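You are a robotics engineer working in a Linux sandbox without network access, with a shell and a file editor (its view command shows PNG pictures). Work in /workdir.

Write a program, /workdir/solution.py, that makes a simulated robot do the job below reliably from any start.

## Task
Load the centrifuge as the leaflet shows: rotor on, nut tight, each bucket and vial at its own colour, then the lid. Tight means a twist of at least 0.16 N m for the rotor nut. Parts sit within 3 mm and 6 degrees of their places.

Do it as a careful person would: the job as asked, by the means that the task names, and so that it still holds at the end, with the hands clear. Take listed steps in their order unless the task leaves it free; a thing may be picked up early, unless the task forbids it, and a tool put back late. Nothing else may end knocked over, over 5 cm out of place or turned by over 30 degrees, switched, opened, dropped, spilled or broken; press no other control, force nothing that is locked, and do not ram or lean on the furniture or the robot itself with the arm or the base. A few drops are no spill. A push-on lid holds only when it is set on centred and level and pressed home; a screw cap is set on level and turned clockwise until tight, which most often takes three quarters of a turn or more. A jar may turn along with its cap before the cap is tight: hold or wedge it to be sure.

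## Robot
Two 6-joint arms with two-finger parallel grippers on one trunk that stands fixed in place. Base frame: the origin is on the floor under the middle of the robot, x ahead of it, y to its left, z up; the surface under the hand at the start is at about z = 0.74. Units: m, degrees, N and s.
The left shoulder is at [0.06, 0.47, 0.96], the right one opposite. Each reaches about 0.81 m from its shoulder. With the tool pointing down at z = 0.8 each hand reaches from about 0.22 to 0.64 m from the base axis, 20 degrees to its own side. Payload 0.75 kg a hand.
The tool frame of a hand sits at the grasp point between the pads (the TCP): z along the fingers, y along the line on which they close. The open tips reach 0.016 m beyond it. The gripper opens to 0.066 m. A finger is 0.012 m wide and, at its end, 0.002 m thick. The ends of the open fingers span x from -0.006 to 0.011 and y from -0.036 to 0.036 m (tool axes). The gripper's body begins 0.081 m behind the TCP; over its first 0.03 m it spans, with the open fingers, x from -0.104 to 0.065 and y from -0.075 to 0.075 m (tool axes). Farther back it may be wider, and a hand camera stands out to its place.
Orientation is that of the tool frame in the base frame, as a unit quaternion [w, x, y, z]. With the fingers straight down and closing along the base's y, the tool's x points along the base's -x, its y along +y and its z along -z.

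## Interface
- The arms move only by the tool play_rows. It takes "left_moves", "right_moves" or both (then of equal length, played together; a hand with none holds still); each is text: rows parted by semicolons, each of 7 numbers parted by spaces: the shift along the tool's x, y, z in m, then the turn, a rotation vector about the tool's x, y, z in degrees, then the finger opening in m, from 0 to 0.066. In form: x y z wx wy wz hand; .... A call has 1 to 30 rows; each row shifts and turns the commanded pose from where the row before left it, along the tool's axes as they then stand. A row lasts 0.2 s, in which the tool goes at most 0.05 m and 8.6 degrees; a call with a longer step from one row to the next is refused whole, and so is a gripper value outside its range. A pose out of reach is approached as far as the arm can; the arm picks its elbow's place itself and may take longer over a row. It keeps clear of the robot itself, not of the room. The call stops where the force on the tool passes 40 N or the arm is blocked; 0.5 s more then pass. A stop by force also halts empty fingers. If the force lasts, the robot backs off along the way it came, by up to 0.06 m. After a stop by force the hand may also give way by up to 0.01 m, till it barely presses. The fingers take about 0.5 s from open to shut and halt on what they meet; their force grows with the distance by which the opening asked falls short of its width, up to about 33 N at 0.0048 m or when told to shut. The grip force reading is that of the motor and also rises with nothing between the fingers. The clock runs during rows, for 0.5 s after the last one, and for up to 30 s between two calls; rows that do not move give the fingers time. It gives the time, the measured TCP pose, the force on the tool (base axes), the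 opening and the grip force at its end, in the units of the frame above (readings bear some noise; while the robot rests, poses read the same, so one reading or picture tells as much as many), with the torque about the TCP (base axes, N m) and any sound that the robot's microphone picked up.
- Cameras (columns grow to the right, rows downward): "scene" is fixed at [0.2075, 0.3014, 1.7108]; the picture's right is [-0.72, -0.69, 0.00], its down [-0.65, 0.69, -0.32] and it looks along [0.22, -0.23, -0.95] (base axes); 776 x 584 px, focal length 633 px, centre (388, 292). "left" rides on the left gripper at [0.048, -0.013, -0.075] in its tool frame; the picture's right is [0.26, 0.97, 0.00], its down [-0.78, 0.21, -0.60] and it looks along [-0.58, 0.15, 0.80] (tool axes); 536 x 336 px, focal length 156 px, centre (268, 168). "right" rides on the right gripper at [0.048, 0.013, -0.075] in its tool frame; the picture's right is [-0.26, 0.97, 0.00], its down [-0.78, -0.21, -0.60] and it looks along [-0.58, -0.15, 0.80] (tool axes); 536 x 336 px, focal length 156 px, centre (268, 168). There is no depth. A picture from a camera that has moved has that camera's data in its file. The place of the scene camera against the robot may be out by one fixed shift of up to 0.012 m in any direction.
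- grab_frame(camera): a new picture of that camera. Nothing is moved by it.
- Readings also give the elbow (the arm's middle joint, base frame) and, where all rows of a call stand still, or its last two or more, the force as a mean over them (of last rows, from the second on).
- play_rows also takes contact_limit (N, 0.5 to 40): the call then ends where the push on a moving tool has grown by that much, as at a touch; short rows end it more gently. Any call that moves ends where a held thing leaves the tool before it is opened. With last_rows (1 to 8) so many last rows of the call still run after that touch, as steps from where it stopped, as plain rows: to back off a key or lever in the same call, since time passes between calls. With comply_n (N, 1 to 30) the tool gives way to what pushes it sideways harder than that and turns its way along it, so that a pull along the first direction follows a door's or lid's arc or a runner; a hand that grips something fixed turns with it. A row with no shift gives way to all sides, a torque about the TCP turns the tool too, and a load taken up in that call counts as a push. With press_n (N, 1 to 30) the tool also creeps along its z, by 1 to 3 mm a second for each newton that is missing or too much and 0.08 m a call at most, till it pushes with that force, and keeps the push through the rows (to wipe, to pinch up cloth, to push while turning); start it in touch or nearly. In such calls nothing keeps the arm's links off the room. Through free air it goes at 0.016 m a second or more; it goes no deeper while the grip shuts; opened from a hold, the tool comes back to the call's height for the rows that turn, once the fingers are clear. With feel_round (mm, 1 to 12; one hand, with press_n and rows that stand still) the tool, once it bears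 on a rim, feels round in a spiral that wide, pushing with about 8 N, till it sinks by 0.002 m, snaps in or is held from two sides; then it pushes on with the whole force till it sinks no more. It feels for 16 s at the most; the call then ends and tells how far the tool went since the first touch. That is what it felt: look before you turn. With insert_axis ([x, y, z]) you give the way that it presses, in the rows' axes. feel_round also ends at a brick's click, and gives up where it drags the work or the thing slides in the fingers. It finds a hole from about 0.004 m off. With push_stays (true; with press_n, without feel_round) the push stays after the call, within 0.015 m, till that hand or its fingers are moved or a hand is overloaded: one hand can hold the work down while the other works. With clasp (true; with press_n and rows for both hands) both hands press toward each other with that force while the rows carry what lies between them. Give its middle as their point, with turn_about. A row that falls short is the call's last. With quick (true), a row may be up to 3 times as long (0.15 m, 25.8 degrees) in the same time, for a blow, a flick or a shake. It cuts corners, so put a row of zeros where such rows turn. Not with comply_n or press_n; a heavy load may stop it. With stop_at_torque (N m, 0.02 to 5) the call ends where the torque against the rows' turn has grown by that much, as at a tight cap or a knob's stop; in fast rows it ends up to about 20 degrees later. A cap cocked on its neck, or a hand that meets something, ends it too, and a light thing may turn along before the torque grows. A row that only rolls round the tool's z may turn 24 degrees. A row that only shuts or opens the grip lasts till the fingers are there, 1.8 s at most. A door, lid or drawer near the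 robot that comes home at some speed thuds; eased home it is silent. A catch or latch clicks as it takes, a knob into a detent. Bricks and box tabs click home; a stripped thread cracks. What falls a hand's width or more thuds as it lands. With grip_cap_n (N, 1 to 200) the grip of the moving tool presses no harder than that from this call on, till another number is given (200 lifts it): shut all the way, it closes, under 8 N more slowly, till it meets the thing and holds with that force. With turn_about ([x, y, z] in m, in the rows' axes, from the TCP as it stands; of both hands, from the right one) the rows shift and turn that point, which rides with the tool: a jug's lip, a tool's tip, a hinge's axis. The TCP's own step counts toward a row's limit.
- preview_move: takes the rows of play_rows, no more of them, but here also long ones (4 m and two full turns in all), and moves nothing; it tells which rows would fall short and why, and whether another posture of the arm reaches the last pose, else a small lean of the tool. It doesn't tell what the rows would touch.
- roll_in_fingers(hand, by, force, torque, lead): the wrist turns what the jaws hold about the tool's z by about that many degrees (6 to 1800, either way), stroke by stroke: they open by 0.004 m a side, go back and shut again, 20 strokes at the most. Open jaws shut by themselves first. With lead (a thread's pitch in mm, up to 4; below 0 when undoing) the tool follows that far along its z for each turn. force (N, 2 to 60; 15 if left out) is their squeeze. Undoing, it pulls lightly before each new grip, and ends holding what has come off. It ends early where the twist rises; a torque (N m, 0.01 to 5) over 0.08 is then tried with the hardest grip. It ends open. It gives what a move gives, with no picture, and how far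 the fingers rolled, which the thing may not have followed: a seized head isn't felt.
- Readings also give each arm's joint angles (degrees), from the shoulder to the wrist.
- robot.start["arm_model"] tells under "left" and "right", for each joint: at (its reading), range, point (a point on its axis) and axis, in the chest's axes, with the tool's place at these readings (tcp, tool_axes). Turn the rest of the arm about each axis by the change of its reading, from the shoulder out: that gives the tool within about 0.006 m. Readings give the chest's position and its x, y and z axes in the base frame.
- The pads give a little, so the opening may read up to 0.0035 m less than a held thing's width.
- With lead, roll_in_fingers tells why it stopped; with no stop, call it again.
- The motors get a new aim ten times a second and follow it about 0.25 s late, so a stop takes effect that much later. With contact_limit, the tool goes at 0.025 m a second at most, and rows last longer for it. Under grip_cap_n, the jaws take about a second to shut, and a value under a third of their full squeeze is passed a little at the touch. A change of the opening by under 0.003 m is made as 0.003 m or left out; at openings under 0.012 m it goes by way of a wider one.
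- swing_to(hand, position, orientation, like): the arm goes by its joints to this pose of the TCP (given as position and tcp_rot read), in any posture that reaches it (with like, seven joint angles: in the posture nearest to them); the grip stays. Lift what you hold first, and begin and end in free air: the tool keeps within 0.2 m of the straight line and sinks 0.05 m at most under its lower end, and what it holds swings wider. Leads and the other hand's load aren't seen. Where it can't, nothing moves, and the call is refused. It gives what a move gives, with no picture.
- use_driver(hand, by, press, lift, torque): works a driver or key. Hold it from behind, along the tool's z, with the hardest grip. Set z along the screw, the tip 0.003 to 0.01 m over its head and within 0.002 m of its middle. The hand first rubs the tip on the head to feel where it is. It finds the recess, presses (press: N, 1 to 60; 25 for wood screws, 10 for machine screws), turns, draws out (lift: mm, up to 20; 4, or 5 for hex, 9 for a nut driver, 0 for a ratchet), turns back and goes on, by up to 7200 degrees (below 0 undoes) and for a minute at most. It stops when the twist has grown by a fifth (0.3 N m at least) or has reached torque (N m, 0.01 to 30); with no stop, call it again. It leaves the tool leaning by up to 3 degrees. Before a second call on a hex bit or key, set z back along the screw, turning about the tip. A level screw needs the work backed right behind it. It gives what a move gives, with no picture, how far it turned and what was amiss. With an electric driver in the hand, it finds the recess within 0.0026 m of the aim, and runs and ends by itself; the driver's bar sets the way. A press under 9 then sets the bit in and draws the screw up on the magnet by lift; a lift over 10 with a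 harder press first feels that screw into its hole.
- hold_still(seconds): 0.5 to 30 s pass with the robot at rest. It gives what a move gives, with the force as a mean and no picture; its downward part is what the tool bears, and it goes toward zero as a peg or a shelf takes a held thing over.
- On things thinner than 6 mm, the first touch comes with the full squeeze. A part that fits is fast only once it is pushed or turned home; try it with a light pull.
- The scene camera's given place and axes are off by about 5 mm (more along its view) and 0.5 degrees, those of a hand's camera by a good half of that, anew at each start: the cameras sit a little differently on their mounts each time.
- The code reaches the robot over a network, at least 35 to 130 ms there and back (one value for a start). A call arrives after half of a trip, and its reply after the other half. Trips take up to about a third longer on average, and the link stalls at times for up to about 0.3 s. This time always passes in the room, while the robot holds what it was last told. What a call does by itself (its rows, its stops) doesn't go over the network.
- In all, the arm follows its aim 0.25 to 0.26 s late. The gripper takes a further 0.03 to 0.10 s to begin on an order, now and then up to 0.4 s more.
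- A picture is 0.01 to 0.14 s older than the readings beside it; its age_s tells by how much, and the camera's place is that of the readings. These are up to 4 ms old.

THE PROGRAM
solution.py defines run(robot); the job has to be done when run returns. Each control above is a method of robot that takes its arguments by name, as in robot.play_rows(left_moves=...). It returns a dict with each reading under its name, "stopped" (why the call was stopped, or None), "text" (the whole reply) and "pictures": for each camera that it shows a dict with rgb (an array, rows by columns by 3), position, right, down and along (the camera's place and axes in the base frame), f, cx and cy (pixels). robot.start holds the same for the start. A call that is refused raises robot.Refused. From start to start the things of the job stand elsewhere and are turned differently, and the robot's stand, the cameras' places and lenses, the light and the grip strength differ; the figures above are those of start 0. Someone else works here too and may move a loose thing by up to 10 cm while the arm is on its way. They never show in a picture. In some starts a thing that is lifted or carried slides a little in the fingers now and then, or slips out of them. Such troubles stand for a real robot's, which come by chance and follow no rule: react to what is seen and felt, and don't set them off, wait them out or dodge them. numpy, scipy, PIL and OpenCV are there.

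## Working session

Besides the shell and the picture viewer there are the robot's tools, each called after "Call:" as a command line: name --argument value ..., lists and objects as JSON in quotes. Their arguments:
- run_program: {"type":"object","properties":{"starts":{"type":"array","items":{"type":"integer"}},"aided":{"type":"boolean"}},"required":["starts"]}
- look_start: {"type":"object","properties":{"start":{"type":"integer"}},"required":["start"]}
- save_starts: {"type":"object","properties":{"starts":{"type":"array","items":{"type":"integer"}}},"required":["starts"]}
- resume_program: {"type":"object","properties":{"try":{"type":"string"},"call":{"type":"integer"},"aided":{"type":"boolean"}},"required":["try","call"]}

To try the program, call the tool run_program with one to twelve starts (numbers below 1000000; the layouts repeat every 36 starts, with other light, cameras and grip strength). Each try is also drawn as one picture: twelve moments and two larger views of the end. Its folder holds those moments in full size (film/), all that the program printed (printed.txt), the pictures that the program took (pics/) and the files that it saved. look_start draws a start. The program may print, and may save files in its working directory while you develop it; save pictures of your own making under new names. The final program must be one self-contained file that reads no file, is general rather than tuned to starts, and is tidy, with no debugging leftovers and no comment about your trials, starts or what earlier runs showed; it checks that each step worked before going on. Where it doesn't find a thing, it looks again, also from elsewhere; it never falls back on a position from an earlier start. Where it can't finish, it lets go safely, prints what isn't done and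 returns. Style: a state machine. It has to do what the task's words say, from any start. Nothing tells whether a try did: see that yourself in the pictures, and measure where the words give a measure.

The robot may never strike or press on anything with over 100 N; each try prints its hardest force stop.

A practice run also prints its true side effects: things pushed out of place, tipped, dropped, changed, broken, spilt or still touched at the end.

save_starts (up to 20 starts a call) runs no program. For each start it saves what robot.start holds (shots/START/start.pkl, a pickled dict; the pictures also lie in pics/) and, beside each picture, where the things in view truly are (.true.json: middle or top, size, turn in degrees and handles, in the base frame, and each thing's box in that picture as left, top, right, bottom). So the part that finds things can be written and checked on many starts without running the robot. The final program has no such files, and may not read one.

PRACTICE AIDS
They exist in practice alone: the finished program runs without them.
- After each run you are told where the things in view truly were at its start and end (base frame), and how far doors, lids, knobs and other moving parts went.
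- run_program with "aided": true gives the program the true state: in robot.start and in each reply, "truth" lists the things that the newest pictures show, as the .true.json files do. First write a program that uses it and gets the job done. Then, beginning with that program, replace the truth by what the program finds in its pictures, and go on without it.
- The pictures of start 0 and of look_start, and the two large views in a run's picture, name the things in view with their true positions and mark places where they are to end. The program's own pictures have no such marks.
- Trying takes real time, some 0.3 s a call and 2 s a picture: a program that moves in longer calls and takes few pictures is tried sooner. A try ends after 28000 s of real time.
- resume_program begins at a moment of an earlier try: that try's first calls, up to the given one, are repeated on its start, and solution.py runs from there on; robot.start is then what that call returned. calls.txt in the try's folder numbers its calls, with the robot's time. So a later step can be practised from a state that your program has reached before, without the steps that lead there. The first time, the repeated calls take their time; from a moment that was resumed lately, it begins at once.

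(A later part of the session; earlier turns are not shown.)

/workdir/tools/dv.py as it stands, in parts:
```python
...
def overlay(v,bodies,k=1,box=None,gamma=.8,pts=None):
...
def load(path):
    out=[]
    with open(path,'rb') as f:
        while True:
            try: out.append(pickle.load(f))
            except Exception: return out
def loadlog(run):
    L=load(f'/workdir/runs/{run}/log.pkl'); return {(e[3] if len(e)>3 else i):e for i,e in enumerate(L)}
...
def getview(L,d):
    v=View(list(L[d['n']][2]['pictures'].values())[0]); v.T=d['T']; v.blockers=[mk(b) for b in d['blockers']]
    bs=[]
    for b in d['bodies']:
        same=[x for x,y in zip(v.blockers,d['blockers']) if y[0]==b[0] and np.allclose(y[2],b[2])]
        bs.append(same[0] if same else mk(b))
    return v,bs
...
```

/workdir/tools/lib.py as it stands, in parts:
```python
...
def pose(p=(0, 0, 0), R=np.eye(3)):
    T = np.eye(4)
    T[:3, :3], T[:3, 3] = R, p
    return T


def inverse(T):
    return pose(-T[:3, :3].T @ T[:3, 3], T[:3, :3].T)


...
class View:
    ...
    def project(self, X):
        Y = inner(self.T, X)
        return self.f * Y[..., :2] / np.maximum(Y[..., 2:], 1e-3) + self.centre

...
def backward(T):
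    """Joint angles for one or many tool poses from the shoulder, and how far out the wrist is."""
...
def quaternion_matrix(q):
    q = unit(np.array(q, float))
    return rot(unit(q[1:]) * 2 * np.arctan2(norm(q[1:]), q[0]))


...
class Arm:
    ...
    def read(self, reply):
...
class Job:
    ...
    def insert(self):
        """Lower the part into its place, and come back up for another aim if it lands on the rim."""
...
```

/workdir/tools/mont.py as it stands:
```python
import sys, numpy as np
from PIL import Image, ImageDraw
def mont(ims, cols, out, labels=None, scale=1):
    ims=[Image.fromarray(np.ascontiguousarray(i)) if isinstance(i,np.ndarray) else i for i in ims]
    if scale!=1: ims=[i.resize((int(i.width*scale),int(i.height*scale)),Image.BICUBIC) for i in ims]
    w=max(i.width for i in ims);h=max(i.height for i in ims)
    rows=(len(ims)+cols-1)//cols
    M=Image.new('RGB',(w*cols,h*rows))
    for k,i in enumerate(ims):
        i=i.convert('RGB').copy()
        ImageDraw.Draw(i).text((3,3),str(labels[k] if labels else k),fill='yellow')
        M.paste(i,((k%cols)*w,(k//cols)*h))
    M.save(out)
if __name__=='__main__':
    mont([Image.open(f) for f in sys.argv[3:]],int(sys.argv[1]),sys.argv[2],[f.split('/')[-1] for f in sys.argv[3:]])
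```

Call:
run_program --starts '[144,146,147,152,163,173,178,149]'

```text
start 144: the program ran to its end; ended at 787 s after 512 calls; force stops 0; side effects: none; picture: runs/025_start144/film.png
truly, at the start (base frame, m): white centrifuge middle [0.484, 0.049, 0.814], turned -91.0 degrees; rotor middle [0.553, -0.174, 0.762], turned -74.0 degrees; red bucket middle [0.43, -0.111, 0.773], turned 89.0 degrees; red vial middle [0.402, 0.198, 0.78], turned 89.0 degrees; red bucket middle [0.368, -0.208, 0.773], turned 36.0 degrees; red vial middle [0.319, 0.174, 0.78], turned 133.0 degrees; blue bucket middle [0.429, -0.176, 0.773], turned 89.0 degrees; blue vial middle [0.273, 0.209, 0.748], turned 112.0 degrees; blue bucket middle [0.325, -0.065, 0.773], turned 125.0 degrees; blue vial middle [0.402, 0.25, 0.78], turned 89.0 degrees; centrifuge lid middle [0.58, 0.288, 0.778], turned -66.0 degrees; rotor nut middle [0.347, 0.304, 0.758], turned -148.0 degrees; green kit board middle [0.462, 0.049, 0.758], turned -91.0 degrees; sample label middle [0.536, -0.335, 0.815], turned -90.0 degrees; label feeder middle [0.571, -0.335, 0.777], turned -90.0 degrees
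truly, at the end (base frame, m): white centrifuge middle [0.484, 0.048, 0.814], turned -91.0 degrees; rotor middle [0.497, 0.048, 0.854], turned -91.0 degrees; red bucket middle [0.497, 0.008, 0.839], turned 79.0 degrees; red vial middle [0.497, 0.007, 0.85], turned 77.0 degrees; red bucket middle [0.498, 0.089, 0.839], turned 65.0 degrees; red vial middle [0.498, 0.089, 0.85], turned 143.0 degrees; blue bucket middle [0.458, 0.049, 0.839], turned 129.0 degrees; blue vial middle [0.458, 0.049, 0.85], turned 39.0 degrees; blue bucket middle [0.537, 0.047, 0.839], turned 163.0 degrees; blue vial middle [0.537, 0.047, 0.85], turned 99.0 degrees; centrifuge lid middle [0.497, 0.048, 0.883], turned -126.0 degrees; rotor nut middle [0.497, 0.048, 0.874], turned -110.0 degrees; brown mailer left front ear middle [0.318, -0.505, 0.741], turned to -0.0 degrees (shut 90.0, open 0.0); brown mailer left wall top middle [0.415, -0.465, 0.741], turned to 0.0 degrees (shut 90.0, open 0.0); brown mailer left inner wall middle [0.415, -0.431, 0.741], turned to 0.0 degrees (shut 90.0, open 0.0); brown mailer left outer wall middle [0.415, -0.5, 0.741], turned to 0.0 degrees (shut 90.0, open 0.0)
truly, parts that move: brown mailer left front ear turns from 90 (shut) to 0 (open) degrees: -0 at the start, -0 to -0 on the way, -0 at the end; brown mailer left wall top turns from 90 (shut) to 0 (open) degrees: 0 at the start, 0 to 0 on the way, 0 at the end; brown mailer left inner wall turns from 90 (shut) to 0 (open) degrees: 0 at the start, 0 to 0 on the way, 0 at the end; brown mailer left outer wall turns from 90 (shut) to 0 (open) degrees: 0 at the start, 0 to 0 on the way, 0 at the end; brown mailer left lid wing turns from 90 (shut) to 0 (open) degrees: 0 at the start, 0 to 0 on the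 way, 0 at the end; brown mailer front wall turns from 90 (shut) to 0 (open) degrees: 0 at the start, 0 to 0 on the way, 0 at the end; brown mailer right front ear turns from 90 (shut) to 0 (open) degrees: -0 at the start, -0 to -0 on the way, -0 at the end

start 146: the program ran to its end; ended at 948 s after 663 calls; force stops 0; side effects: none; picture: runs/025_start146/film.png
truly, at the start (base frame, m): white centrifuge middle [0.518, 0.0, 0.814], turned -90.0 degrees; rotor middle [0.61, -0.207, 0.762], turned -3.0 degrees; red bucket middle [0.465, -0.16, 0.773], turned 90.0 degrees; red vial middle [0.433, 0.148, 0.78], turned 90.0 degrees; red bucket middle [0.345, -0.244, 0.773], turned -128.0 degrees; red vial middle [0.324, 0.173, 0.77], turned -168.0 degrees; blue bucket middle [0.444, -0.292, 0.773], turned 162.0 degrees; blue vial middle [0.399, 0.241, 0.78], turned 49.0 degrees; blue bucket middle [0.351, -0.172, 0.773], turned 15.0 degrees; blue vial middle [0.433, 0.2, 0.78], turned 90.0 degrees; centrifuge lid middle [0.589, 0.257, 0.778], turned 87.0 degrees; rotor nut middle [0.429, 0.31, 0.75], turned -38.0 degrees; green kit board middle [0.495, 0.0, 0.758], turned -90.0 degrees
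truly, at the end (base frame, m): white centrifuge middle [0.518, 0.0, 0.814], turned -90.0 degrees; rotor middle [0.53, 0.0, 0.854], turned 93.0 degrees; red bucket middle [0.532, -0.041, 0.839], turned 92.0 degrees; red vial middle [0.529, 0.038, 0.85], turned 91.0 degrees; red bucket middle [0.528, 0.039, 0.839], turned -99.0 degrees; red vial middle [0.531, -0.041, 0.85], turned 168.0 degrees; blue bucket middle [0.491, -0.002, 0.839], turned 127.0 degrees; blue vial middle [0.492, -0.003, 0.85], turned 49.0 degrees; blue bucket middle [0.571, 0.001, 0.839], turned 101.0 degrees; blue vial middle [0.572, 0.001, 0.85], turned -176.0 degrees; centrifuge lid middle [0.531, -0.001, 0.883], turned 39.0 degrees; rotor nut middle [0.53, 0.0, 0.874], turned -160.0 degrees; brown mailer left front ear middle [0.368, -0.555, 0.741], turned to -0.0 degrees (shut 90.0, open 0.0); brown mailer left inner wall middle [0.465, -0.481, 0.741], turned to 0.0 degrees (shut 90.0, open 0.0); brown mailer left wall top middle [0.465, -0.515, 0.741], turned to 0.0 degrees (shut 90.0, open 0.0); brown mailer left outer wall middle [0.465, -0.55, 0.741], turned to 0.0 degrees (shut 90.0, open 0.0)
truly, parts that move: brown mailer left front ear turns from 90 (shut) to 0 (open) degrees: -0 at the start, -0 to -0 on the way, -0 at the end; brown mailer left inner wall turns from 90 (shut) to 0 (open) degrees: 0 at the start, 0 to 0 on the way, 0 at the end; brown mailer left outer wall turns from 90 (shut) to 0 (open) degrees: 0 at the start, 0 to 0 on the way, 0 at the end; brown mailer front wall turns from 90 (shut) to 0 (open) degrees: 0 at the start, 0 to 0 on the way, 0 at the end; brown mailer right front ear turns from 90 (shut) to 0 (open) degrees: -0 at the start, -0 to -0 on the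 way, -0 at the end; brown mailer left wall top turns from 90 (shut) to 0 (open) degrees: 0 at the start, 0 to 0 on the way, 0 at the end; brown mailer left back ear turns from 90 (shut) to 0 (open) degrees: 0 at the start, 0 to 0 on the way, 0 at the end

start 147: the program ran to its end; ended at 810 s after 506 calls; force stops 0; side effects: none; picture: runs/025_start147/film.png
truly, at the start (base frame, m): white centrifuge middle [0.482, 0.075, 0.814], turned -86.0 degrees; rotor middle [0.588, -0.122, 0.762], turned 155.0 degrees; red bucket middle [0.441, -0.089, 0.773], turned 94.0 degrees; red vial middle [0.388, 0.217, 0.78], turned 94.0 degrees; red bucket middle [0.306, -0.221, 0.763], turned 44.0 degrees; red vial middle [0.259, 0.198, 0.748], turned -91.0 degrees; blue bucket middle [0.445, -0.153, 0.773], turned 94.0 degrees; blue vial middle [0.325, 0.309, 0.78], turned 43.0 degrees; blue bucket middle [0.379, -0.093, 0.773], turned 94.0 degrees; blue vial middle [0.384, 0.268, 0.78], turned 94.0 degrees; centrifuge lid middle [0.529, 0.294, 0.778], turned 90.0 degrees; rotor nut middle [0.367, 0.329, 0.758], turned 94.0 degrees; green kit board middle [0.46, 0.073, 0.758], turned -86.0 degrees; sample label middle [0.536, -0.335, 0.815], turned -90.0 degrees
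truly, at the end (base frame, m): white centrifuge middle [0.482, 0.074, 0.814], turned -86.0 degrees; rotor middle [0.495, 0.075, 0.854], turned -85.0 degrees; red bucket middle [0.499, 0.035, 0.839], turned 115.0 degrees; red vial middle [0.5, 0.035, 0.85], turned 78.0 degrees; red bucket middle [0.492, 0.115, 0.839], turned 60.0 degrees; red vial middle [0.493, 0.114, 0.85], turned 98.0 degrees; blue bucket middle [0.455, 0.072, 0.839], turned 85.0 degrees; blue vial middle [0.455, 0.072, 0.85], turned 32.0 degrees; blue bucket middle [0.535, 0.079, 0.839], turned 145.0 degrees; blue vial middle [0.535, 0.079, 0.85], turned 89.0 degrees; centrifuge lid middle [0.495, 0.074, 0.883], turned 49.0 degrees; rotor nut middle [0.495, 0.075, 0.874], turned 41.0 degrees; brown mailer front wall middle [0.317, -0.64, 0.741], turned to 0.0 degrees (shut 90.0, open 0.0); brown mailer right front ear middle [0.319, -0.775, 0.741], turned to -0.0 degrees (shut 90.0, open 0.0); brown mailer left front ear middle [0.318, -0.505, 0.741], turned to -0.0 degrees (shut 90.0, open 0.0); brown mailer middle [0.415, -0.64, 0.741], turned -90.0 degrees
truly, parts that move: brown mailer left front ear turns from 90 (shut) to 0 (open) degrees: -0 at the start, -0 to -0 on the way, -0 at the end; brown mailer left wall top turns from 90 (shut) to 0 (open) degrees: 0 at the start, 0 to 0 on the way, 0 at the end; brown mailer left inner wall turns from 90 (shut) to 0 (open) degrees: 0 at the start, 0 to 0 on the way, 0 at the end; brown mailer left outer wall turns from 90 (shut) to 0 (open) degrees: 0 at the start, 0 to 0 on the way, 0 at the end; brown mailer front wall turns from 90 (shut) to 0 (open) degrees: 0 at the start, 0 to 0 on the way, 0 at the end; brown mailer right front ear turns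 from 90 (shut) to 0 (open) degrees: -0 at the start, -0 to -0 on the way, -0 at the end; brown mailer right outer wall turns from 90 (shut) to 0 (open) degrees: 0 at the start, 0 to 0 on the way, 0 at the end; brown mailer back wall turns from 90 (shut) to 0 (open) degrees: -0 at the start, -0 to -0 on the way, -0 at the end

start 152: the program ran to its end; ended at 703 s after 456 calls; force stops 0; side effects: none; picture: runs/025_start152/film.png
truly, at the start (base frame, m): white centrifuge middle [0.46, -0.04, 0.814], turned -92.0 degrees; rotor middle [0.552, -0.269, 0.762], turned -106.0 degrees; red bucket middle [0.403, -0.199, 0.773], turned 88.0 degrees; red vial middle [0.363, 0.087, 0.78], turned 157.0 degrees; red bucket middle [0.319, -0.378, 0.753], turned -11.0 degrees; red vial middle [0.271, 0.135, 0.77], turned 60.0 degrees; blue bucket middle [0.398, -0.296, 0.773], turned 63.0 degrees; blue vial middle [0.331, 0.163, 0.78], turned 88.0 degrees; blue bucket middle [0.302, -0.203, 0.773], turned 84.0 degrees; blue vial middle [0.368, 0.191, 0.78], turned 113.0 degrees; centrifuge lid middle [0.545, 0.186, 0.778], turned 63.0 degrees; rotor nut middle [0.389, 0.248, 0.758], turned -16.0 degrees; green kit board middle [0.437, -0.04, 0.758], turned -92.0 degrees; sample label middle [0.536, -0.435, 0.815], turned -90.0 degrees
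truly, at the end (base frame, m): white centrifuge middle [0.46, -0.041, 0.814], turned -92.0 degrees; rotor middle [0.472, -0.041, 0.854], turned -95.0 degrees; red bucket middle [0.476, -0.001, 0.839], turned 97.0 degrees; red vial middle [0.476, -0.001, 0.85], turned 157.0 degrees; red bucket middle [0.468, -0.081, 0.839], turned 119.0 degrees; red vial middle [0.468, -0.08, 0.85], turned 40.0 degrees; blue bucket middle [0.512, -0.045, 0.839], turned 63.0 degrees; blue vial middle [0.512, -0.045, 0.85], turned 38.0 degrees; blue bucket middle [0.433, -0.038, 0.839], turned 74.0 degrees; blue vial middle [0.433, -0.038, 0.85], turned 122.0 degrees; centrifuge lid middle [0.472, -0.041, 0.883], turned 43.0 degrees; rotor nut middle [0.472, -0.041, 0.874], turned 54.0 degrees; sample label middle [0.536, -0.435, 0.815], turned -90.0 degrees; brown mailer left inner wall middle [0.415, -0.531, 0.741], turned to 0.0 degrees (shut 90.0, open 0.0); brown mailer left front ear middle [0.318, -0.605, 0.741], turned to -0.0 degrees (shut 90.0, open 0.0); brown mailer left wall top middle [0.415, -0.565, 0.741], turned to 0.0 degrees (shut 90.0, open 0.0)
truly, parts that move: brown mailer left inner wall turns from 90 (shut) to 0 (open) degrees: 0 at the start, 0 to 0 on the way, 0 at the end; brown mailer left front ear turns from 90 (shut) to 0 (open) degrees: -0 at the start, -0 to -0 on the way, -0 at the end; brown mailer left wall top turns from 90 (shut) to 0 (open) degrees: 0 at the start, 0 to 0 on the way, 0 at the end; brown mailer left outer wall turns from 90 (shut) to 0 (open) degrees: 0 at the start, 0 to 0 on the way, 0 at the end; brown mailer front wall turns from 90 (shut) to 0 (open) degrees: 0 at the start, 0 to 0 on the way, 0 at the end

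start 163: the program ran to its end; ended at 793 s after 442 calls; force stops 0; side effects: none; picture: runs/025_start163/film.png
truly, at the start (base frame, m): white centrifuge middle [0.452, -0.091, 0.814], turned -86.0 degrees; rotor middle [0.531, -0.287, 0.762], turned -51.0 degrees; red bucket middle [0.41, -0.255, 0.773], turned 94.0 degrees; red vial middle [0.405, 0.05, 0.759], turned 138.0 degrees; red bucket middle [0.289, -0.378, 0.773], turned -79.0 degrees; red vial middle [0.373, 0.012, 0.758], turned -84.0 degrees; blue bucket middle [0.401, -0.39, 0.773], turned 154.0 degrees; blue vial middle [0.318, 0.133, 0.78], turned -81.0 degrees; blue bucket middle [0.306, -0.267, 0.773], turned 129.0 degrees; blue vial middle [0.386, 0.122, 0.78], turned -78.0 degrees; centrifuge lid middle [0.517, 0.116, 0.778], turned -175.0 degrees; rotor nut middle [0.34, 0.199, 0.758], turned -131.0 degrees; green kit board middle [0.43, -0.093, 0.758], turned -86.0 degrees; sample label middle [0.486, -0.485, 0.815], turned -90.0 degrees; green lead middle [0.539, 0.295, 0.743]; label feeder middle [0.521, -0.485, 0.777], turned -90.0 degrees
truly, at the end (base frame, m): white centrifuge middle [0.452, -0.091, 0.814], turned -86.0 degrees; rotor middle [0.465, -0.091, 0.854], turned -85.0 degrees; red bucket middle [0.461, -0.051, 0.839], turned 130.0 degrees; red vial middle [0.462, -0.05, 0.85], turned -17.0 degrees; red bucket middle [0.468, -0.131, 0.839], turned -5.0 degrees; red vial middle [0.373, 0.012, 0.759], turned -84.0 degrees; blue bucket middle [0.505, -0.087, 0.839], turned 169.0 degrees; blue vial middle [0.505, -0.088, 0.85], turned -112.0 degrees; blue bucket middle [0.424, -0.094, 0.839], turned 129.0 degrees; blue vial middle [0.423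, -0.094, 0.85], turned -99.0 degrees; centrifuge lid middle [0.517, 0.116, 0.778], turned -175.0 degrees; rotor nut middle [0.465, -0.091, 0.874], turned -44.0 degrees; sample label middle [0.486, -0.485, 0.815], turned -90.0 degrees; brown mailer left inner wall middle [0.365, -0.581, 0.741], turned to 0.0 degrees (shut 90.0, open 0.0); brown mailer left wall top middle [0.365, -0.615, 0.741], turned to 0.0 degrees (shut 90.0, open 0.0); label feeder middle [0.521, -0.485, 0.777], turned -90.0 degrees
truly, parts that move: brown mailer left inner wall turns from 90 (shut) to 0 (open) degrees: 0 at the start, 0 to 0 on the way, 0 at the end; brown mailer left wall top turns from 90 (shut) to 0 (open) degrees: 0 at the start, 0 to 0 on the way, 0 at the end; brown mailer left front ear turns from 90 (shut) to 0 (open) degrees: -0 at the start, -0 to -0 on the way, -0 at the end; brown mailer front wall turns from 90 (shut) to 0 (open) degrees: 0 at the start, 0 to 0 on the way, 0 at the end; brown mailer left outer wall turns from 90 (shut) to 0 (open) degrees: 0 at the start, 0 to 0 on the way, 0 at the end
Not done, as there is no way to take the red vial to its place. Not in place: red vial, lid.

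start 173: the program ran to its end; ended at 742 s after 468 calls; force stops 0; side effects: none; picture: runs/025_start173/film.png
truly, at the start (base frame, m): white centrifuge middle [0.479, -0.137, 0.814], turned -88.0 degrees; rotor middle [0.55, -0.335, 0.762], turned -53.0 degrees; red bucket middle [0.431, -0.299, 0.773], turned 92.0 degrees; red vial middle [0.391, 0.008, 0.78], turned 92.0 degrees; red bucket middle [0.263, -0.345, 0.753], turned -76.0 degrees; red vial middle [0.295, 0.0, 0.78], turned -77.0 degrees; blue bucket middle [0.433, -0.364, 0.773], turned 92.0 degrees; blue vial middle [0.367, 0.123, 0.78], turned 120.0 degrees; blue bucket middle [0.365, -0.268, 0.773], turned -177.0 degrees; blue vial middle [0.389, 0.06, 0.78], turned 92.0 degrees; centrifuge lid middle [0.53, 0.096, 0.778], turned -15.0 degrees; rotor nut middle [0.359, 0.168, 0.752], turned -6.0 degrees; sample label middle [0.536, -0.535, 0.815], turned -90.0 degrees; label feeder middle [0.571, -0.535, 0.777], turned -90.0 degrees; brown mailer left inner wall middle [0.415, -0.631, 0.741], turned to 0.0 degrees (shut 90.0, open 0.0); green kit board middle [0.457, -0.138, 0.758], turned -88.0 degrees
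truly, at the end (base frame, m): white centrifuge middle [0.479, -0.137, 0.814], turned -88.0 degrees; rotor middle [0.492, -0.137, 0.854], turned -89.0 degrees; red bucket middle [0.491, -0.097, 0.839], turned 122.0 degrees; red vial middle [0.493, -0.177, 0.85], turned 71.0 degrees; red bucket middle [0.493, -0.177, 0.839], turned -82.0 degrees; red vial middle [0.491, -0.097, 0.85], turned -97.0 degrees; blue bucket middle [0.532, -0.137, 0.839], turned 112.0 degrees; blue vial middle [0.452, -0.137, 0.85], turned 100.0 degrees; blue bucket middle [0.452, -0.137, 0.839], turned -168.0 degrees; blue vial middle [0.532, -0.138, 0.85], turned 61.0 degrees; centrifuge lid middle [0.493, -0.136, 0.883], turned -105.0 degrees; rotor nut middle [0.492, -0.137, 0.874], turned -110.0 degrees; sample label middle [0.536, -0.535, 0.815], turned -90.0 degrees; brown mailer left inner wall middle [0.415, -0.631, 0.741], turned to 0.0 degrees (shut 90.0, open 0.0); brown mailer left wall top middle [0.415, -0.665, 0.741], turned to 0.0 degrees (shut 90.0, open 0.0); brown mailer left front ear middle [0.318, -0.705, 0.741], turned to -0.0 degrees (shut 90.0, open 0.0)
truly, parts that move: brown mailer left inner wall turns from 90 (shut) to 0 (open) degrees: 0 at the start, 0 to 0 on the way, 0 at the end; brown mailer left wall top turns from 90 (shut) to 0 (open) degrees: 0 at the start, 0 to 0 on the way, 0 at the end; brown mailer left front ear turns from 90 (shut) to 0 (open) degrees: -0 at the start, -0 to -0 on the way, -0 at the end; brown mailer front wall turns from 90 (shut) to 0 (open) degrees: 0 at the start, 0 to 0 on the way, 0 at the end

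start 178: the program ran to its end; ended at 996 s after 583 calls; force stops 0; side effects: none; picture: runs/025_start178/film.png
truly, at the start (base frame, m): white centrifuge middle [0.52, -0.009, 0.814], turned -89.0 degrees; rotor middle [0.59, -0.207, 0.762], turned -54.0 degrees; red bucket middle [0.471, -0.17, 0.773], turned 91.0 degrees; red vial middle [0.432, 0.137, 0.78], turned 91.0 degrees; red bucket middle [0.427, -0.267, 0.773], turned 87.0 degrees; red vial middle [0.338, 0.113, 0.78], turned 49.0 degrees; blue bucket middle [0.461, -0.349, 0.753], turned -120.0 degrees; blue vial middle [0.334, 0.216, 0.78], turned 151.0 degrees; blue bucket middle [0.345, -0.189, 0.773], turned 26.0 degrees; blue vial middle [0.431, 0.189, 0.78], turned 91.0 degrees; centrifuge lid middle [0.56, 0.203, 0.778], turned 91.0 degrees; rotor nut middle [0.416, 0.251, 0.758], turned 91.0 degrees; green kit board middle [0.497, -0.009, 0.758], turned -89.0 degrees; sample label middle [0.536, -0.435, 0.815], turned -90.0 degrees; green lead middle [0.589, 0.345, 0.743]
truly, at the end (base frame, m): white centrifuge middle [0.52, -0.009, 0.814], turned -89.0 degrees; rotor middle [0.532, -0.009, 0.854], turned -92.0 degrees; red bucket middle [0.531, -0.049, 0.839], turned 97.0 degrees; red vial middle [0.534, 0.031, 0.85], turned 95.0 degrees; red bucket middle [0.534, 0.031, 0.839], turned 124.0 degrees; red vial middle [0.338, 0.113, 0.78], turned 49.0 degrees; blue bucket middle [0.461, -0.349, 0.753], turned -120.0 degrees; blue vial middle [0.492, -0.006, 0.836], turned -173.0 degrees; blue bucket middle [0.572, -0.01, 0.839], turned -85.0 degrees; blue vial middle [0.571, -0.011, 0.85], turned 12.0 degrees; centrifuge lid middle [0.56, 0.203, 0.778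], turned 91.0 degrees; rotor nut middle [0.532, -0.009, 0.874], turned 149.0 degrees; sample label middle [0.536, -0.435, 0.815], turned -90.0 degrees; brown mailer left inner wall middle [0.415, -0.531, 0.741], turned to 0.0 degrees (shut 90.0, open 0.0); brown mailer left front ear middle [0.318, -0.605, 0.741], turned to -0.0 degrees (shut 90.0, open 0.0); brown mailer left wall top middle [0.415, -0.565, 0.741], turned to 0.0 degrees (shut 90.0, open 0.0)
truly, parts that move: brown mailer left inner wall turns from 90 (shut) to 0 (open) degrees: 0 at the start, 0 to 0 on the way, 0 at the end; brown mailer left front ear turns from 90 (shut) to 0 (open) degrees: -0 at the start, -0 to -0 on the way, -0 at the end; brown mailer left wall top turns from 90 (shut) to 0 (open) degrees: 0 at the start, 0 to 0 on the way, 0 at the end; brown mailer front wall turns from 90 (shut) to 0 (open) degrees: 0 at the start, 0 to 0 on the way, 0 at the end; brown mailer left outer wall turns from 90 (shut) to 0 (open) degrees: 0 at the start, 0 to 0 on the way, 0 at the end
Not done, as a part is not to be found. Not in place: blue vial, red vial, lid.

start 149: the program ran to its end; ended at 868 s after 569 calls; force stops 5, the hardest at 40 N; side effects: none; picture: runs/025_start149/film.png
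truly, at the start (base frame, m): white centrifuge middle [0.533, 0.001, 0.814], turned -90.0 degrees; rotor middle [0.6, -0.199, 0.762], turned -55.0 degrees; red bucket middle [0.482, -0.16, 0.773], turned 90.0 degrees; red vial middle [0.447, 0.148, 0.78], turned 90.0 degrees; red bucket middle [0.426, -0.255, 0.773], turned 112.0 degrees; red vial middle [0.351, 0.132, 0.78], turned -40.0 degrees; blue bucket middle [0.482, -0.225, 0.773], turned 90.0 degrees; blue vial middle [0.354, 0.252, 0.78], turned 26.0 degrees; blue bucket middle [0.34, -0.175, 0.763], turned 111.0 degrees; blue vial middle [0.447, 0.2, 0.78], turned 90.0 degrees; centrifuge lid middle [0.645, 0.244, 0.776], turned -166.0 degrees; rotor nut middle [0.412, 0.268, 0.758], turned -155.0 degrees; green kit board middle [0.51, 0.0, 0.758], turned -90.0 degrees; sample label middle [0.586, -0.385, 0.815], turned -90.0 degrees
truly, at the end (base frame, m): white centrifuge middle [0.533, 0.0, 0.814], turned -90.0 degrees; rotor middle [0.546, 0.0, 0.854], turned -87.0 degrees; red bucket middle [0.549, -0.04, 0.839], turned 104.0 degrees; red vial middle [0.543, 0.042, 0.85], turned 61.0 degrees; red bucket middle [0.543, 0.041, 0.839], turned 152.0 degrees; red vial middle [0.549, -0.04, 0.85], turned -39.0 degrees; blue bucket middle [0.505, -0.002, 0.839], turned 103.0 degrees; blue vial middle [0.505, -0.002, 0.85], turned -63.0 degrees; blue bucket middle [0.585, 0.003, 0.839], turned 159.0 degrees; blue vial middle [0.585, 0.004, 0.85], turned -10.0 degrees; centrifuge lid middle [0.547, 0.0, 0.883], turned 169.0 degrees; rotor nut middle [0.546, 0.0, 0.874], turned -64.0 degrees; brown mailer left front ear middle [0.368, -0.555, 0.741], turned to -0.0 degrees (shut 90.0, open 0.0); brown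 mailer left inner wall middle [0.465, -0.481, 0.741], turned to 0.0 degrees (shut 90.0, open 0.0); brown mailer left wall top middle [0.465, -0.515, 0.741], turned to 0.0 degrees (shut 90.0, open 0.0); brown mailer left outer wall middle [0.465, -0.55, 0.741], turned to 0.0 degrees (shut 90.0, open 0.0)
truly, parts that move: brown mailer left front ear turns from 90 (shut) to 0 (open) degrees: -0 at the start, -0 to -0 on the way, -0 at the end; brown mailer left inner wall turns from 90 (shut) to 0 (open) degrees: 0 at the start, 0 to 0 on the way, 0 at the end; brown mailer left wall top turns from 90 (shut) to 0 (open) degrees: 0 at the start, 0 to 0 on the way, 0 at the end; brown mailer left outer wall turns from 90 (shut) to 0 (open) degrees: 0 at the start, 0 to 0 on the way, 0 at the end; brown mailer front wall turns from 90 (shut) to 0 (open) degrees: 0 at the start, 0 to 0 on the way, 0 at the end
```

```bash
cd /workdir/tools && python sum.py 025_start178 025_start163 | cut -c1-330; for r in 144 146 147 152 173 149; do python sum.py 025_start$r | grep -E '^#|!!|TIGHTEN|END|SURVEY.*\[| \[' | cut -c1-300; done
```

```text
# 025_start178
0 SURVEY
14 rotor R30/3.0  - [rotor[ 89 -200 12] t0 d0] + [rotor[ 63 -184 12] t0 d1062]
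16 rotor R30/3.0 slid[1.4 0.1 2.5][-2.1 -0.5 -3.3] (-0.9 -0.1 13) (-0.6 -0.0 1)
40 rotor nut L30/5.0 slid[1.2 0.1 0.5][-0.1 -1.1 0.1] (0.6 -0.7 7) (0.7 -0.7 7)
67 TIGHTEN stop@294 stop@307
309 SURVEY
315 blue bucket R38/9.1 (0.9 -2.1 24) (0.5 -1.4 15)
339 red bucket R0/6.9 STAGE
359 red bucket L30/1.9 slid[-0. -0.6 -0.2][ 1. -0. -0.6] slid[-0. -0.1 -0.9][ 0. -0.6 -0. ] (1.4 -0.8 27) (0.9 -0.7 6)
387 red bucket R23/1.4 (0.1 0.4 24) (0.4 -0.3 3) !!414: there is no way to take the blue bucket to its place
416 SURVEY  - [] + [blue bucket[ -44 -339 3] t84 d553] !!422: there is no way to take the blue bucket to its place
424 SURVEY  - [] + [blue bucket[ -44 -339 3] t84 d553] !!430: there is no way to take the blue bucket to its place
432 SURVEY  - [] + [blue bucket[ -44 -339 3] t84 d553] !!438: there is no way to take the blue bucket to its place
440 SURVEY  - [] + [blue bucket[ -44 -339 3] t84 d553] !!446: there is no way to take the blue bucket to its place
448 SURVEY  - [] + [blue bucket[ -44 -339 3] t84 d553]
456 blue vial L38/7.2 (0.2 0.6 36) (0.2 -0.4 4)
483 red vial L23/2.6 (1.0 -0.9 36) slid[ 1.4 -0. 1. ][ 0.1 1. -0. ] (0.2 -0.3 7)
508 blue vial L23/3.3 (-0.0 -0.9 39) (-1.4 0.7 2) !!532: the blue vial did not stay where it was put
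534 SURVEY
541 blue vial L30/2.3  - [blue vial[-6 3 99] t0 d0] + []
544 SURVEY
582 FINISH
583 END real 1787 of 1935 ['there is no 
# 025_start163
0 SURVEY
14 rotor R7/0.2 slid[ 1.2 -0.1 -0.7][0.4 3.1 0.4] (-0.6 -0.6 13) (-0.4 -0.6 2)
38 rotor nut t1 L38/6.1 !!50: the left arm was stopped in row 7 (left hand): the held thing left th
53 SURVEY  - [] + [rotor nut[-68 291 8] t0 d613]
59 rotor nut L38/5.9 (-0.1 -0.1 8) (-0.2 -0.2 8)
85 TIGHTEN stop@177 stop@188
190 SURVEY
196 blue bucket R15/0.5 (0.0 -0.9 25) (1.0 -1.7 6)
221 red bucket R15/0.4 (0.6 -0.4 26) (0.9 -0.6 5)
245 red bucket R-7/1.1 (0.1 0.2 29) (0.0 0.4 7)
271 blue bucket R7/0.1 (0.0 -0.1 28) (-0.7 -3.1 3)
296 blue vial R30/2.0 slid[ 0.6 0.8 -1. ][-0.9 0.8 0.5] (0.8 0.6 36) (-0.6 0.0 3)
321 red vial t85 L-82/17.4 STAGE
345 red vial R15/0.3 slid[-2.3 -0.7 1.8][ 0.6 -3.1 -0.2] slid[ 5.6 -0.5 -2.6][ 0.4 5.7 -0.1] slid[ 2.1 -0.7 -1.5][ 0.6 2.5 -0.2] (-0.7 -3.0 35) (0.5 0.6 6)
372 blue vial R30/2.9  - [lid[101 203 27] t1 d418] + [] slid[ 0.5 0.4 -1.1][-0.7 0.6 0.4] (-0.6 -0.6 34) (-0.1 -1.7 3) !!399: there is no way to take the red vial to its place
401 SURVEY  - [] + [lid[101 203 27] t2 d415, red vial[-49 110 9] t87 d408] !!407: there is no way to take the red vial to its place
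409 SURVEY  - [] + [red vial[-50 110 9] t87 d395] !!415: there is no way to take the red vial to its place
417 SURVEY  - [] + [red vial[-50 110 9] t87 d408] !!423: there is no way to take the red vial to its place
425 SURVEY  - [] + [red vial[-50 110 9] t87 d395] !!431: there is no way to take the red vial to its place
433 SURVEY  - [] + [red vial[-50 110 9] t87 d395] !!439: there is no way to take the red vial to its place
441 FINISH
442 END real 1620 of 1744 ['the left arm
# 025_start144
87 TIGHTEN stop@187 stop@194
430 blue vial t89 L-67/9.8 STAGE  - [blue vial[-125 -3 10] t89 d902] + [blue vial[-122 -5 6] t90 d419] !!432: there is no way to take the blue vial to its place
434 SURVEY  - [] + [blue vial[-124 -1 9] t86 d554]
512 END real 1648 of 1743 ['there is no 
# 025_start146
0 SURVEY  - [] + [red bucket[-150 -245 23] t0 d831, blue bucket[ -51 -293 23] t0 d823, blue bucket[-144 -172 23] t0 d805, red bucket[ -30 -160 23] t0 d741, rot  - [] + [rotor nut[-64 312 -2] t17 d573]
124 TIGHTEN stop@351 stop@358
366 blue bucket R38/9.1  - [blue bucket[ -51 -293 23] t0 d0] + [blue bucket[-107 -268 12] t82 d651]
613 lid t7 L30/4.0 !!623: the left arm was stopped in row 7 (left hand): the held thing left th
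626 SURVEY  - [] + [lid[ 97 263 26] t7 d534]
663 END real 1859 of 1966 ['the left arm
# 025_start147
# 025_start152
63 TIGHTEN stop@174 stop@186
456 END real 1485 of 1552 []
# 025_start173
0 SURVEY  - [] + [red bucket[-200 -201 3] t81 d713, blue bucket[ -29 -226 23] t0 d572]
88 TIGHTEN stop@183 stop@195
405 blue vial R30/2.4  - [lid[ 79 232 28] t1 d554] + [] (0.9 0.6 36) slid[ 2.6 -0.2 -1.9][ 0.2 3. -0.1] (-1.1 -0.7 5)  - [] + [lid[ 80 232 28] t1 d551]
468 END real 1575 of 1654 []
# 025_start149
14 rotor R30/5.2 (-0.4 -0.2 9) (0.1 0.6 6) !!38: the right arm was stopped in row 6 (right hand): the force on the too
39 PUT_ASIDE !!40: the right arm was stopped in row 4 (right hand): the force on the too
41 PUT_ASIDE !!42: the right arm was stopped in row 3 (right hand): the force on the too
43 PUT_ASIDE !!44: the right arm was stopped in row 5 (right hand): the force on the too
45 PUT_ASIDE !!46: the right arm was stopped in row 5 (right hand): the force on the too
81 TIGHTEN stop@302 stop@308
569 END real 1868 of 1958 ['the right arTraceback (most recent call last):
  File "/workdir/tools/sum.py", line 17, in <module>
    o=[float(x) for x in re.search(r'off\[(.*?)\]',l)[1].split()]
                         ~~~~~~~~~~~~~~~~~~~~~~~~~~~~^^^
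TypeError: 'NoneType' object is not subscriptable
```

```bash
cd /workdir/tools && awk '$1>=22 && $1<=58' ../runs/025_start149/trace.txt | cut -c1-260
```

```text
 22   move err [-1.3  0.5 -1.8] 0.3 F [-8.6 -3.   2.3] tq-0.03 op45.8
 24   look 45/53 d[-0.5  0.4 -0.3]0.1 rotor 361/384 [-1.5  0.7  0. ]0.2 z0.0
 25   move err [-1.3  0.1 -6. ] 0.5 F [ 2.3  0.8 -8. ] tq-0.13 op31.1
 26   look 47/61 d[ 0.4 -0.1  0.4]0.1
 26     held 359/381 361/381[-0.  -0.  -0.1][-0.1 -0.  -0. ]
 26 == insert t39 
 28   look 123/172 d[-2.9 -2.3 -0.2]0.4
 28     held 312/382 299/381[ 0.  -0.1 -0.1][ 0.  -0.1  0.1] off[-8.3 -1.1 51.3]t0.4
 29   move err [ 0.3 -0.6  0.9] 0.3 F [-2.7 -1.9  1.5] tq-0.01 op31.1
 30   look 117/169 d[-0.1 -0.2  0.1]0.0
 30     held 319/382 297/381[-0.  -0.  -0.1][ 0.  -0.1 -0. ] off[-1.6 -2.6 38. ]t0.4
 31   move err [-1.1 -1.7 -1.3] 0.6 F [-5.5 -5.3 -0.4] tq-0.03 op31.1
 32   move err [ 0.1 -1.  -2.4] 0.3 F [-7.7 -7.5 -1.1] tq0.05 op31.1
 33   look 117/193 d[-0.2 -0.2  0.1]0.1
 33     held 310/382 291/381[-0.  -0.1 -0.1][-0.1 -0.2 -0. ] off[-0.5 -1.4 21.7]t0.3
 34   STAB err [-0.5 -0.6 -3.2] 0.5 F [1.3 1.1 0.9] tq0.01 op31.1
 35   look 90/157 d[0.2 0.5 1.6]0.2
 35     held 325/382 316/381[-0.  -0.1 -0.1][ 0.  -0.3 -0.1] off[-0.4 -0.2  9.4]t0.3
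 36   STAB err [-0.2  0.5  5.4] 0.2 F [12.7 12.5 -2.9] tq0.01 op31.1
 37   look 88/147 d[0.2 0.1 0.6]0.1
 37     held 332/382 334/382[-0.  -0.1 -0.1][ 0.  -0.2 -0.1] off[0.1 0.6 6. ]t0.2
 38    !! [('stopped', 'stopped in row 6 (right hand): the force on the tool passed its limit at 40 N (the readings are from after the stop); the commanded pose is now the measured one'), ('stopped in row 6 (right hand)', 'the force on the tool passed its limi
 38 SETBACK the right arm was stopped in row 6 (right hand): the force on the tool passed its limit at 40 N (the readings are from after the stop); the commanded pose is now the measured one
 38 == recover t54 
 39 == put_aside t54 
 40    !! [('stopped', 'stopped in row 4 (right hand): the force on the tool passed its limit at 40 N (the readings are from after the stop); the commanded pose is now the measured one'), ('stopped in row 4 (right hand)', 'the force on the tool passed its limi
 40 SETBACK the right arm was stopped in row 4 (right hand): the force on the tool passed its limit at 40 N (the readings are from after the stop); the commanded pose is now the measured one
 40 == recover t56 
 41 == put_aside t57 
 42    !! [('stopped', 'stopped in row 3 (right hand): the force on the tool passed its limit at 40 N (the readings are from after the stop); the commanded pose is now the measured one'), ('stopped in row 3 (right hand)', 'the force on the tool passed its limi
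 42 SETBACK the right arm was stopped in row 3 (right hand): the force on the tool passed its limit at 40 N (the readings are from after the stop); the commanded pose is now the measured one
 42 == recover t58 
 43 == put_aside t59 
 44    !! [('stopped', 'stopped in row 5 (right hand): the force on the tool passed its limit at 40 N (the readings are from after the stop); the commanded pose is now the measured one'), ('stopped in row 5 (right hand)', 'the force on the tool passed its limi
 44 SETBACK the right arm was stopped in row 5 (right hand): the force on the tool passed its limit at 40 N (the readings are from after the stop); the commanded pose is now the measured one
 44 == recover t60 
 45 == put_aside t61 
 46    !! [('stopped', 'stopped in row 5 (right hand): the force on the tool passed its limit at 40 N (the readings are from after the stop); the commanded pose is now the measured one'), ('stopped in row 5 (right hand)', 'the force on the tool passed its limi
 46 SETBACK the right arm was stopped in row 5 (right hand): the force on the tool passed its limit at 40 N (the readings are from after the stop); the commanded pose is now the measured one
 46 == recover t63 
 49   move err [ 4.1  2.3 17.7] 3.1 F [ 3.4  3.9 -5.1] tq-0.01 op5.9
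 49 == survey t67 
 53   stock - [] + []
 53 == review t75 
 55   look 159/237 d[ 3.3  0.9 -0.7]0.2
 55 == search t85 
 55 == choose t85 
 55 == approach t85 rotor nut[-96. 268.   8.] t0 d597
 55   plan left lean 38 cost 5.1 op39 [ 35.   0. 117.] 0.002 True
 57   look 104/107 d[-1.4  1.4  0.6]0.3
 57   stock - [] + []
 57 == grasp t91 
 58   move err [2.2 2.  1.5] 0.8 F [-6.7  2.6  3.8] tq-0.15 op38.8
```

```bash
cd /workdir/tools && cat > /tmp/t1.py <<'E'
import sys; sys.path.insert(0,'/workdir/tools')
from dv import *
L=loadlog('025_start149')
for n in range(24,50):
    e=L[n]
    if e[0]=='play_rows':
        r=e[2]; print(n,np.array(r['right_joint angles']),np.array(r['right_ft_force']),'%.3f'%backward(inverse(pose((.06,-.47,.96)))@pose(r['right_position'],quaternion_matrix(r['right_tcp_rot'])))[1],r['stopped'])
print(L[38][2]['text'])
E
python /tmp/t1.py
```

```text
25 [ 18.7  53.3   0.   56.4  28.5  62.2 -73.2] [ 2.3  0.8 -8. ] 0.559 None
27 [44.6 57.4  0.  27.8 -2.9 70.   1.4] [-3.3 -2.6  0.7] 0.599 None
29 [44.2 58.3  0.  28.8 -3.6 67.7  1.6] [-2.7 -1.9  1.5] 0.599 None
31 [44.1 59.4  0.  28.3 -2.9 67.9  1.6] [-5.5 -5.3 -0.4] 0.599 None
32 [44.1 60.2  0.  28.1 -3.  67.   1.6] [-7.7 -7.5 -1.1] 0.599 None
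34 [44.2 61.1  0.  28.8 -3.2 65.7  1.7] [1.3 1.1 0.9] 0.598 None
36 [44.2 60.6  0.  30.6 -3.4 64.   2.1] [12.7 12.5 -2.9] 0.597 None
38 [44.3 61.5  0.  27.  -3.3 68.3  2.6] [ 0.  -0.9 -0.1] 0.600 stopped in row 6 (right hand): the force on the tool passed its limit at 40 N (the readings are from after the stop); the commanded pose is now the measured one
39 [44.3 61.5  0.  27.  -3.3 68.3  2.6] [-1.3 -1.9 -0.5] 0.600 None
40 [44.3 61.5  0.  26.9 -3.3 68.8  3.3] [-1.1 -1.3  0.2] 0.600 stopped in row 4 (right hand): the force on the tool passed its limit at 40 N (the readings are from after the stop); the commanded pose is now the measured one
41 [44.3 61.5  0.  26.9 -3.3 68.8  3.3] [-1.4 -0.1  0.8] 0.600 None
42 [44.2 60.7  0.  28.6 -3.  67.7  3.4] [-2.3 -2.6 -2.8] 0.599 stopped in row 3 (right hand): the force on the tool passed its limit at 40 N (the readings are from after the stop); the commanded pose is now the measured one
43 [44.2 60.7  0.  28.6 -3.  67.7  3.4] [-2.8 -3.8 -1.8] 0.599 None
44 [44.2 60.5  0.  28.2 -2.9 69.3  4. ] [-1.1  0.5 -1.4] 0.599 stopped in row 5 (right hand): the force on the tool passed its limit at 40 N (the readings are from after the stop); the commanded pose is now the measured one
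45 [44.2 60.5  0.  28.2 -2.9 69.2  4. ] [-0.6 -1.2 -0.9] 0.599 None
46 [44.2 60.5  0.  28.  -2.6 72.2  4.2] [-11.1 -10.4   6.1] 0.599 stopped in row 5 (right hand): the force on the tool passed its limit at 40 N (the readings are from after the stop); the commanded pose is now the measured one
47 [45.1 60.2  0.  28.9 -2.5 70.7  4.2] [-7.8 -5.4 -1.2] 0.598 None
48 [45.  60.   0.  28.9 -2.6 70.1  4.2] [-2.6 -0.1 -0.8] 0.599 None
49 [44.9 53.2  0.  30.3 -2.4 72.6  3.8] [ 3.4  3.9 -5.1] 0.597 None
time: 53.5
left_position: [0.3036, 0.4676, 1.0512]
left_tcp_rot: [0.007, -0.013, 0.999, 0.034]
left_ft_force: [1.7, 0.7, 1.7]
left_ft_torque: [-0.03, 0.27, -0.02]
left_opening: 0.0661
left_finger_force: 0.1
left_joint angles: [3.9, -22.2, 0.0, 114.0, -4.0, 87.7, 5.5]
left_elbow: [0.002, 0.4741, 1.2601]
right_position: [0.5479, -0.0098, 0.8752]
right_tcp_rot: [0.196, -0.353, 0.913, 0.054]
right_ft_force: [0.0, -0.9, -0.1]
right_ft_torque: [-0.23, 0.17, -0.05]
right_opening: 0.0311
right_finger_force: 24.1
right_joint angles: [44.3, 61.5, 0.0, 27.0, -3.3, 68.3, 2.6]
right_elbow: [0.2688, -0.2662, 1.051]
right joints allow a turn about the tool's z of: [170.0, -170.0]
chest position: [-0.0001, 0.0001, 0.96]
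chest axes: [[1.0, -0.0001, -0.0001], [0.0001, 1.0, 0.0], [0.0001, 0.0, 1.0]]
stops so far: 1, the hardest at 40 N
stopped in row 6 (right hand): the force on the tool passed its limit at 40 N (the readings are from after the stop); the commanded pose is now the measured one
```

```bash
cd /workdir/tools && cat > /tmp/t1.py <<'E'
import sys; sys.path.insert(0,'/workdir/tools')
from dv import *
import re
ims=[];labs=[]
for run in ('025_start178','025_start163','025_start144','025_start173'):
    T=open(f'/workdir/runs/{run}/trace.txt').read().split('\n'); L=loadlog(run); V={d['n']:d for d in load(f'/workdir/runs/{run}/views.pkl')}
    ns=[int(T[i+1].split()[0]) for i,l in enumerate(T) if '== review' in l and 'look' in T[i+1]]
    print(run,ns)
    for n in (ns if run.endswith('178') else ns[-1:]):
        v,bs=getview(L,V[n]); u=v.project(np.array([.035,0,.11])); ims.append(overlay(v,[],3,(u[0]-60,u[1]-55,u[0]+60,u[1]+55))); labs.append(n)
mont(ims[:12],4,'/workdir/view/a.png',labs)
E
python /tmp/t1.py
```

```text
025_start178 [315, 422, 430, 438, 446, 456, 541, 551]
025_start163 [59, 196, 407, 415, 423, 431, 439]
025_start144 [202, 440, 487]
025_start173 [203, 435]
```

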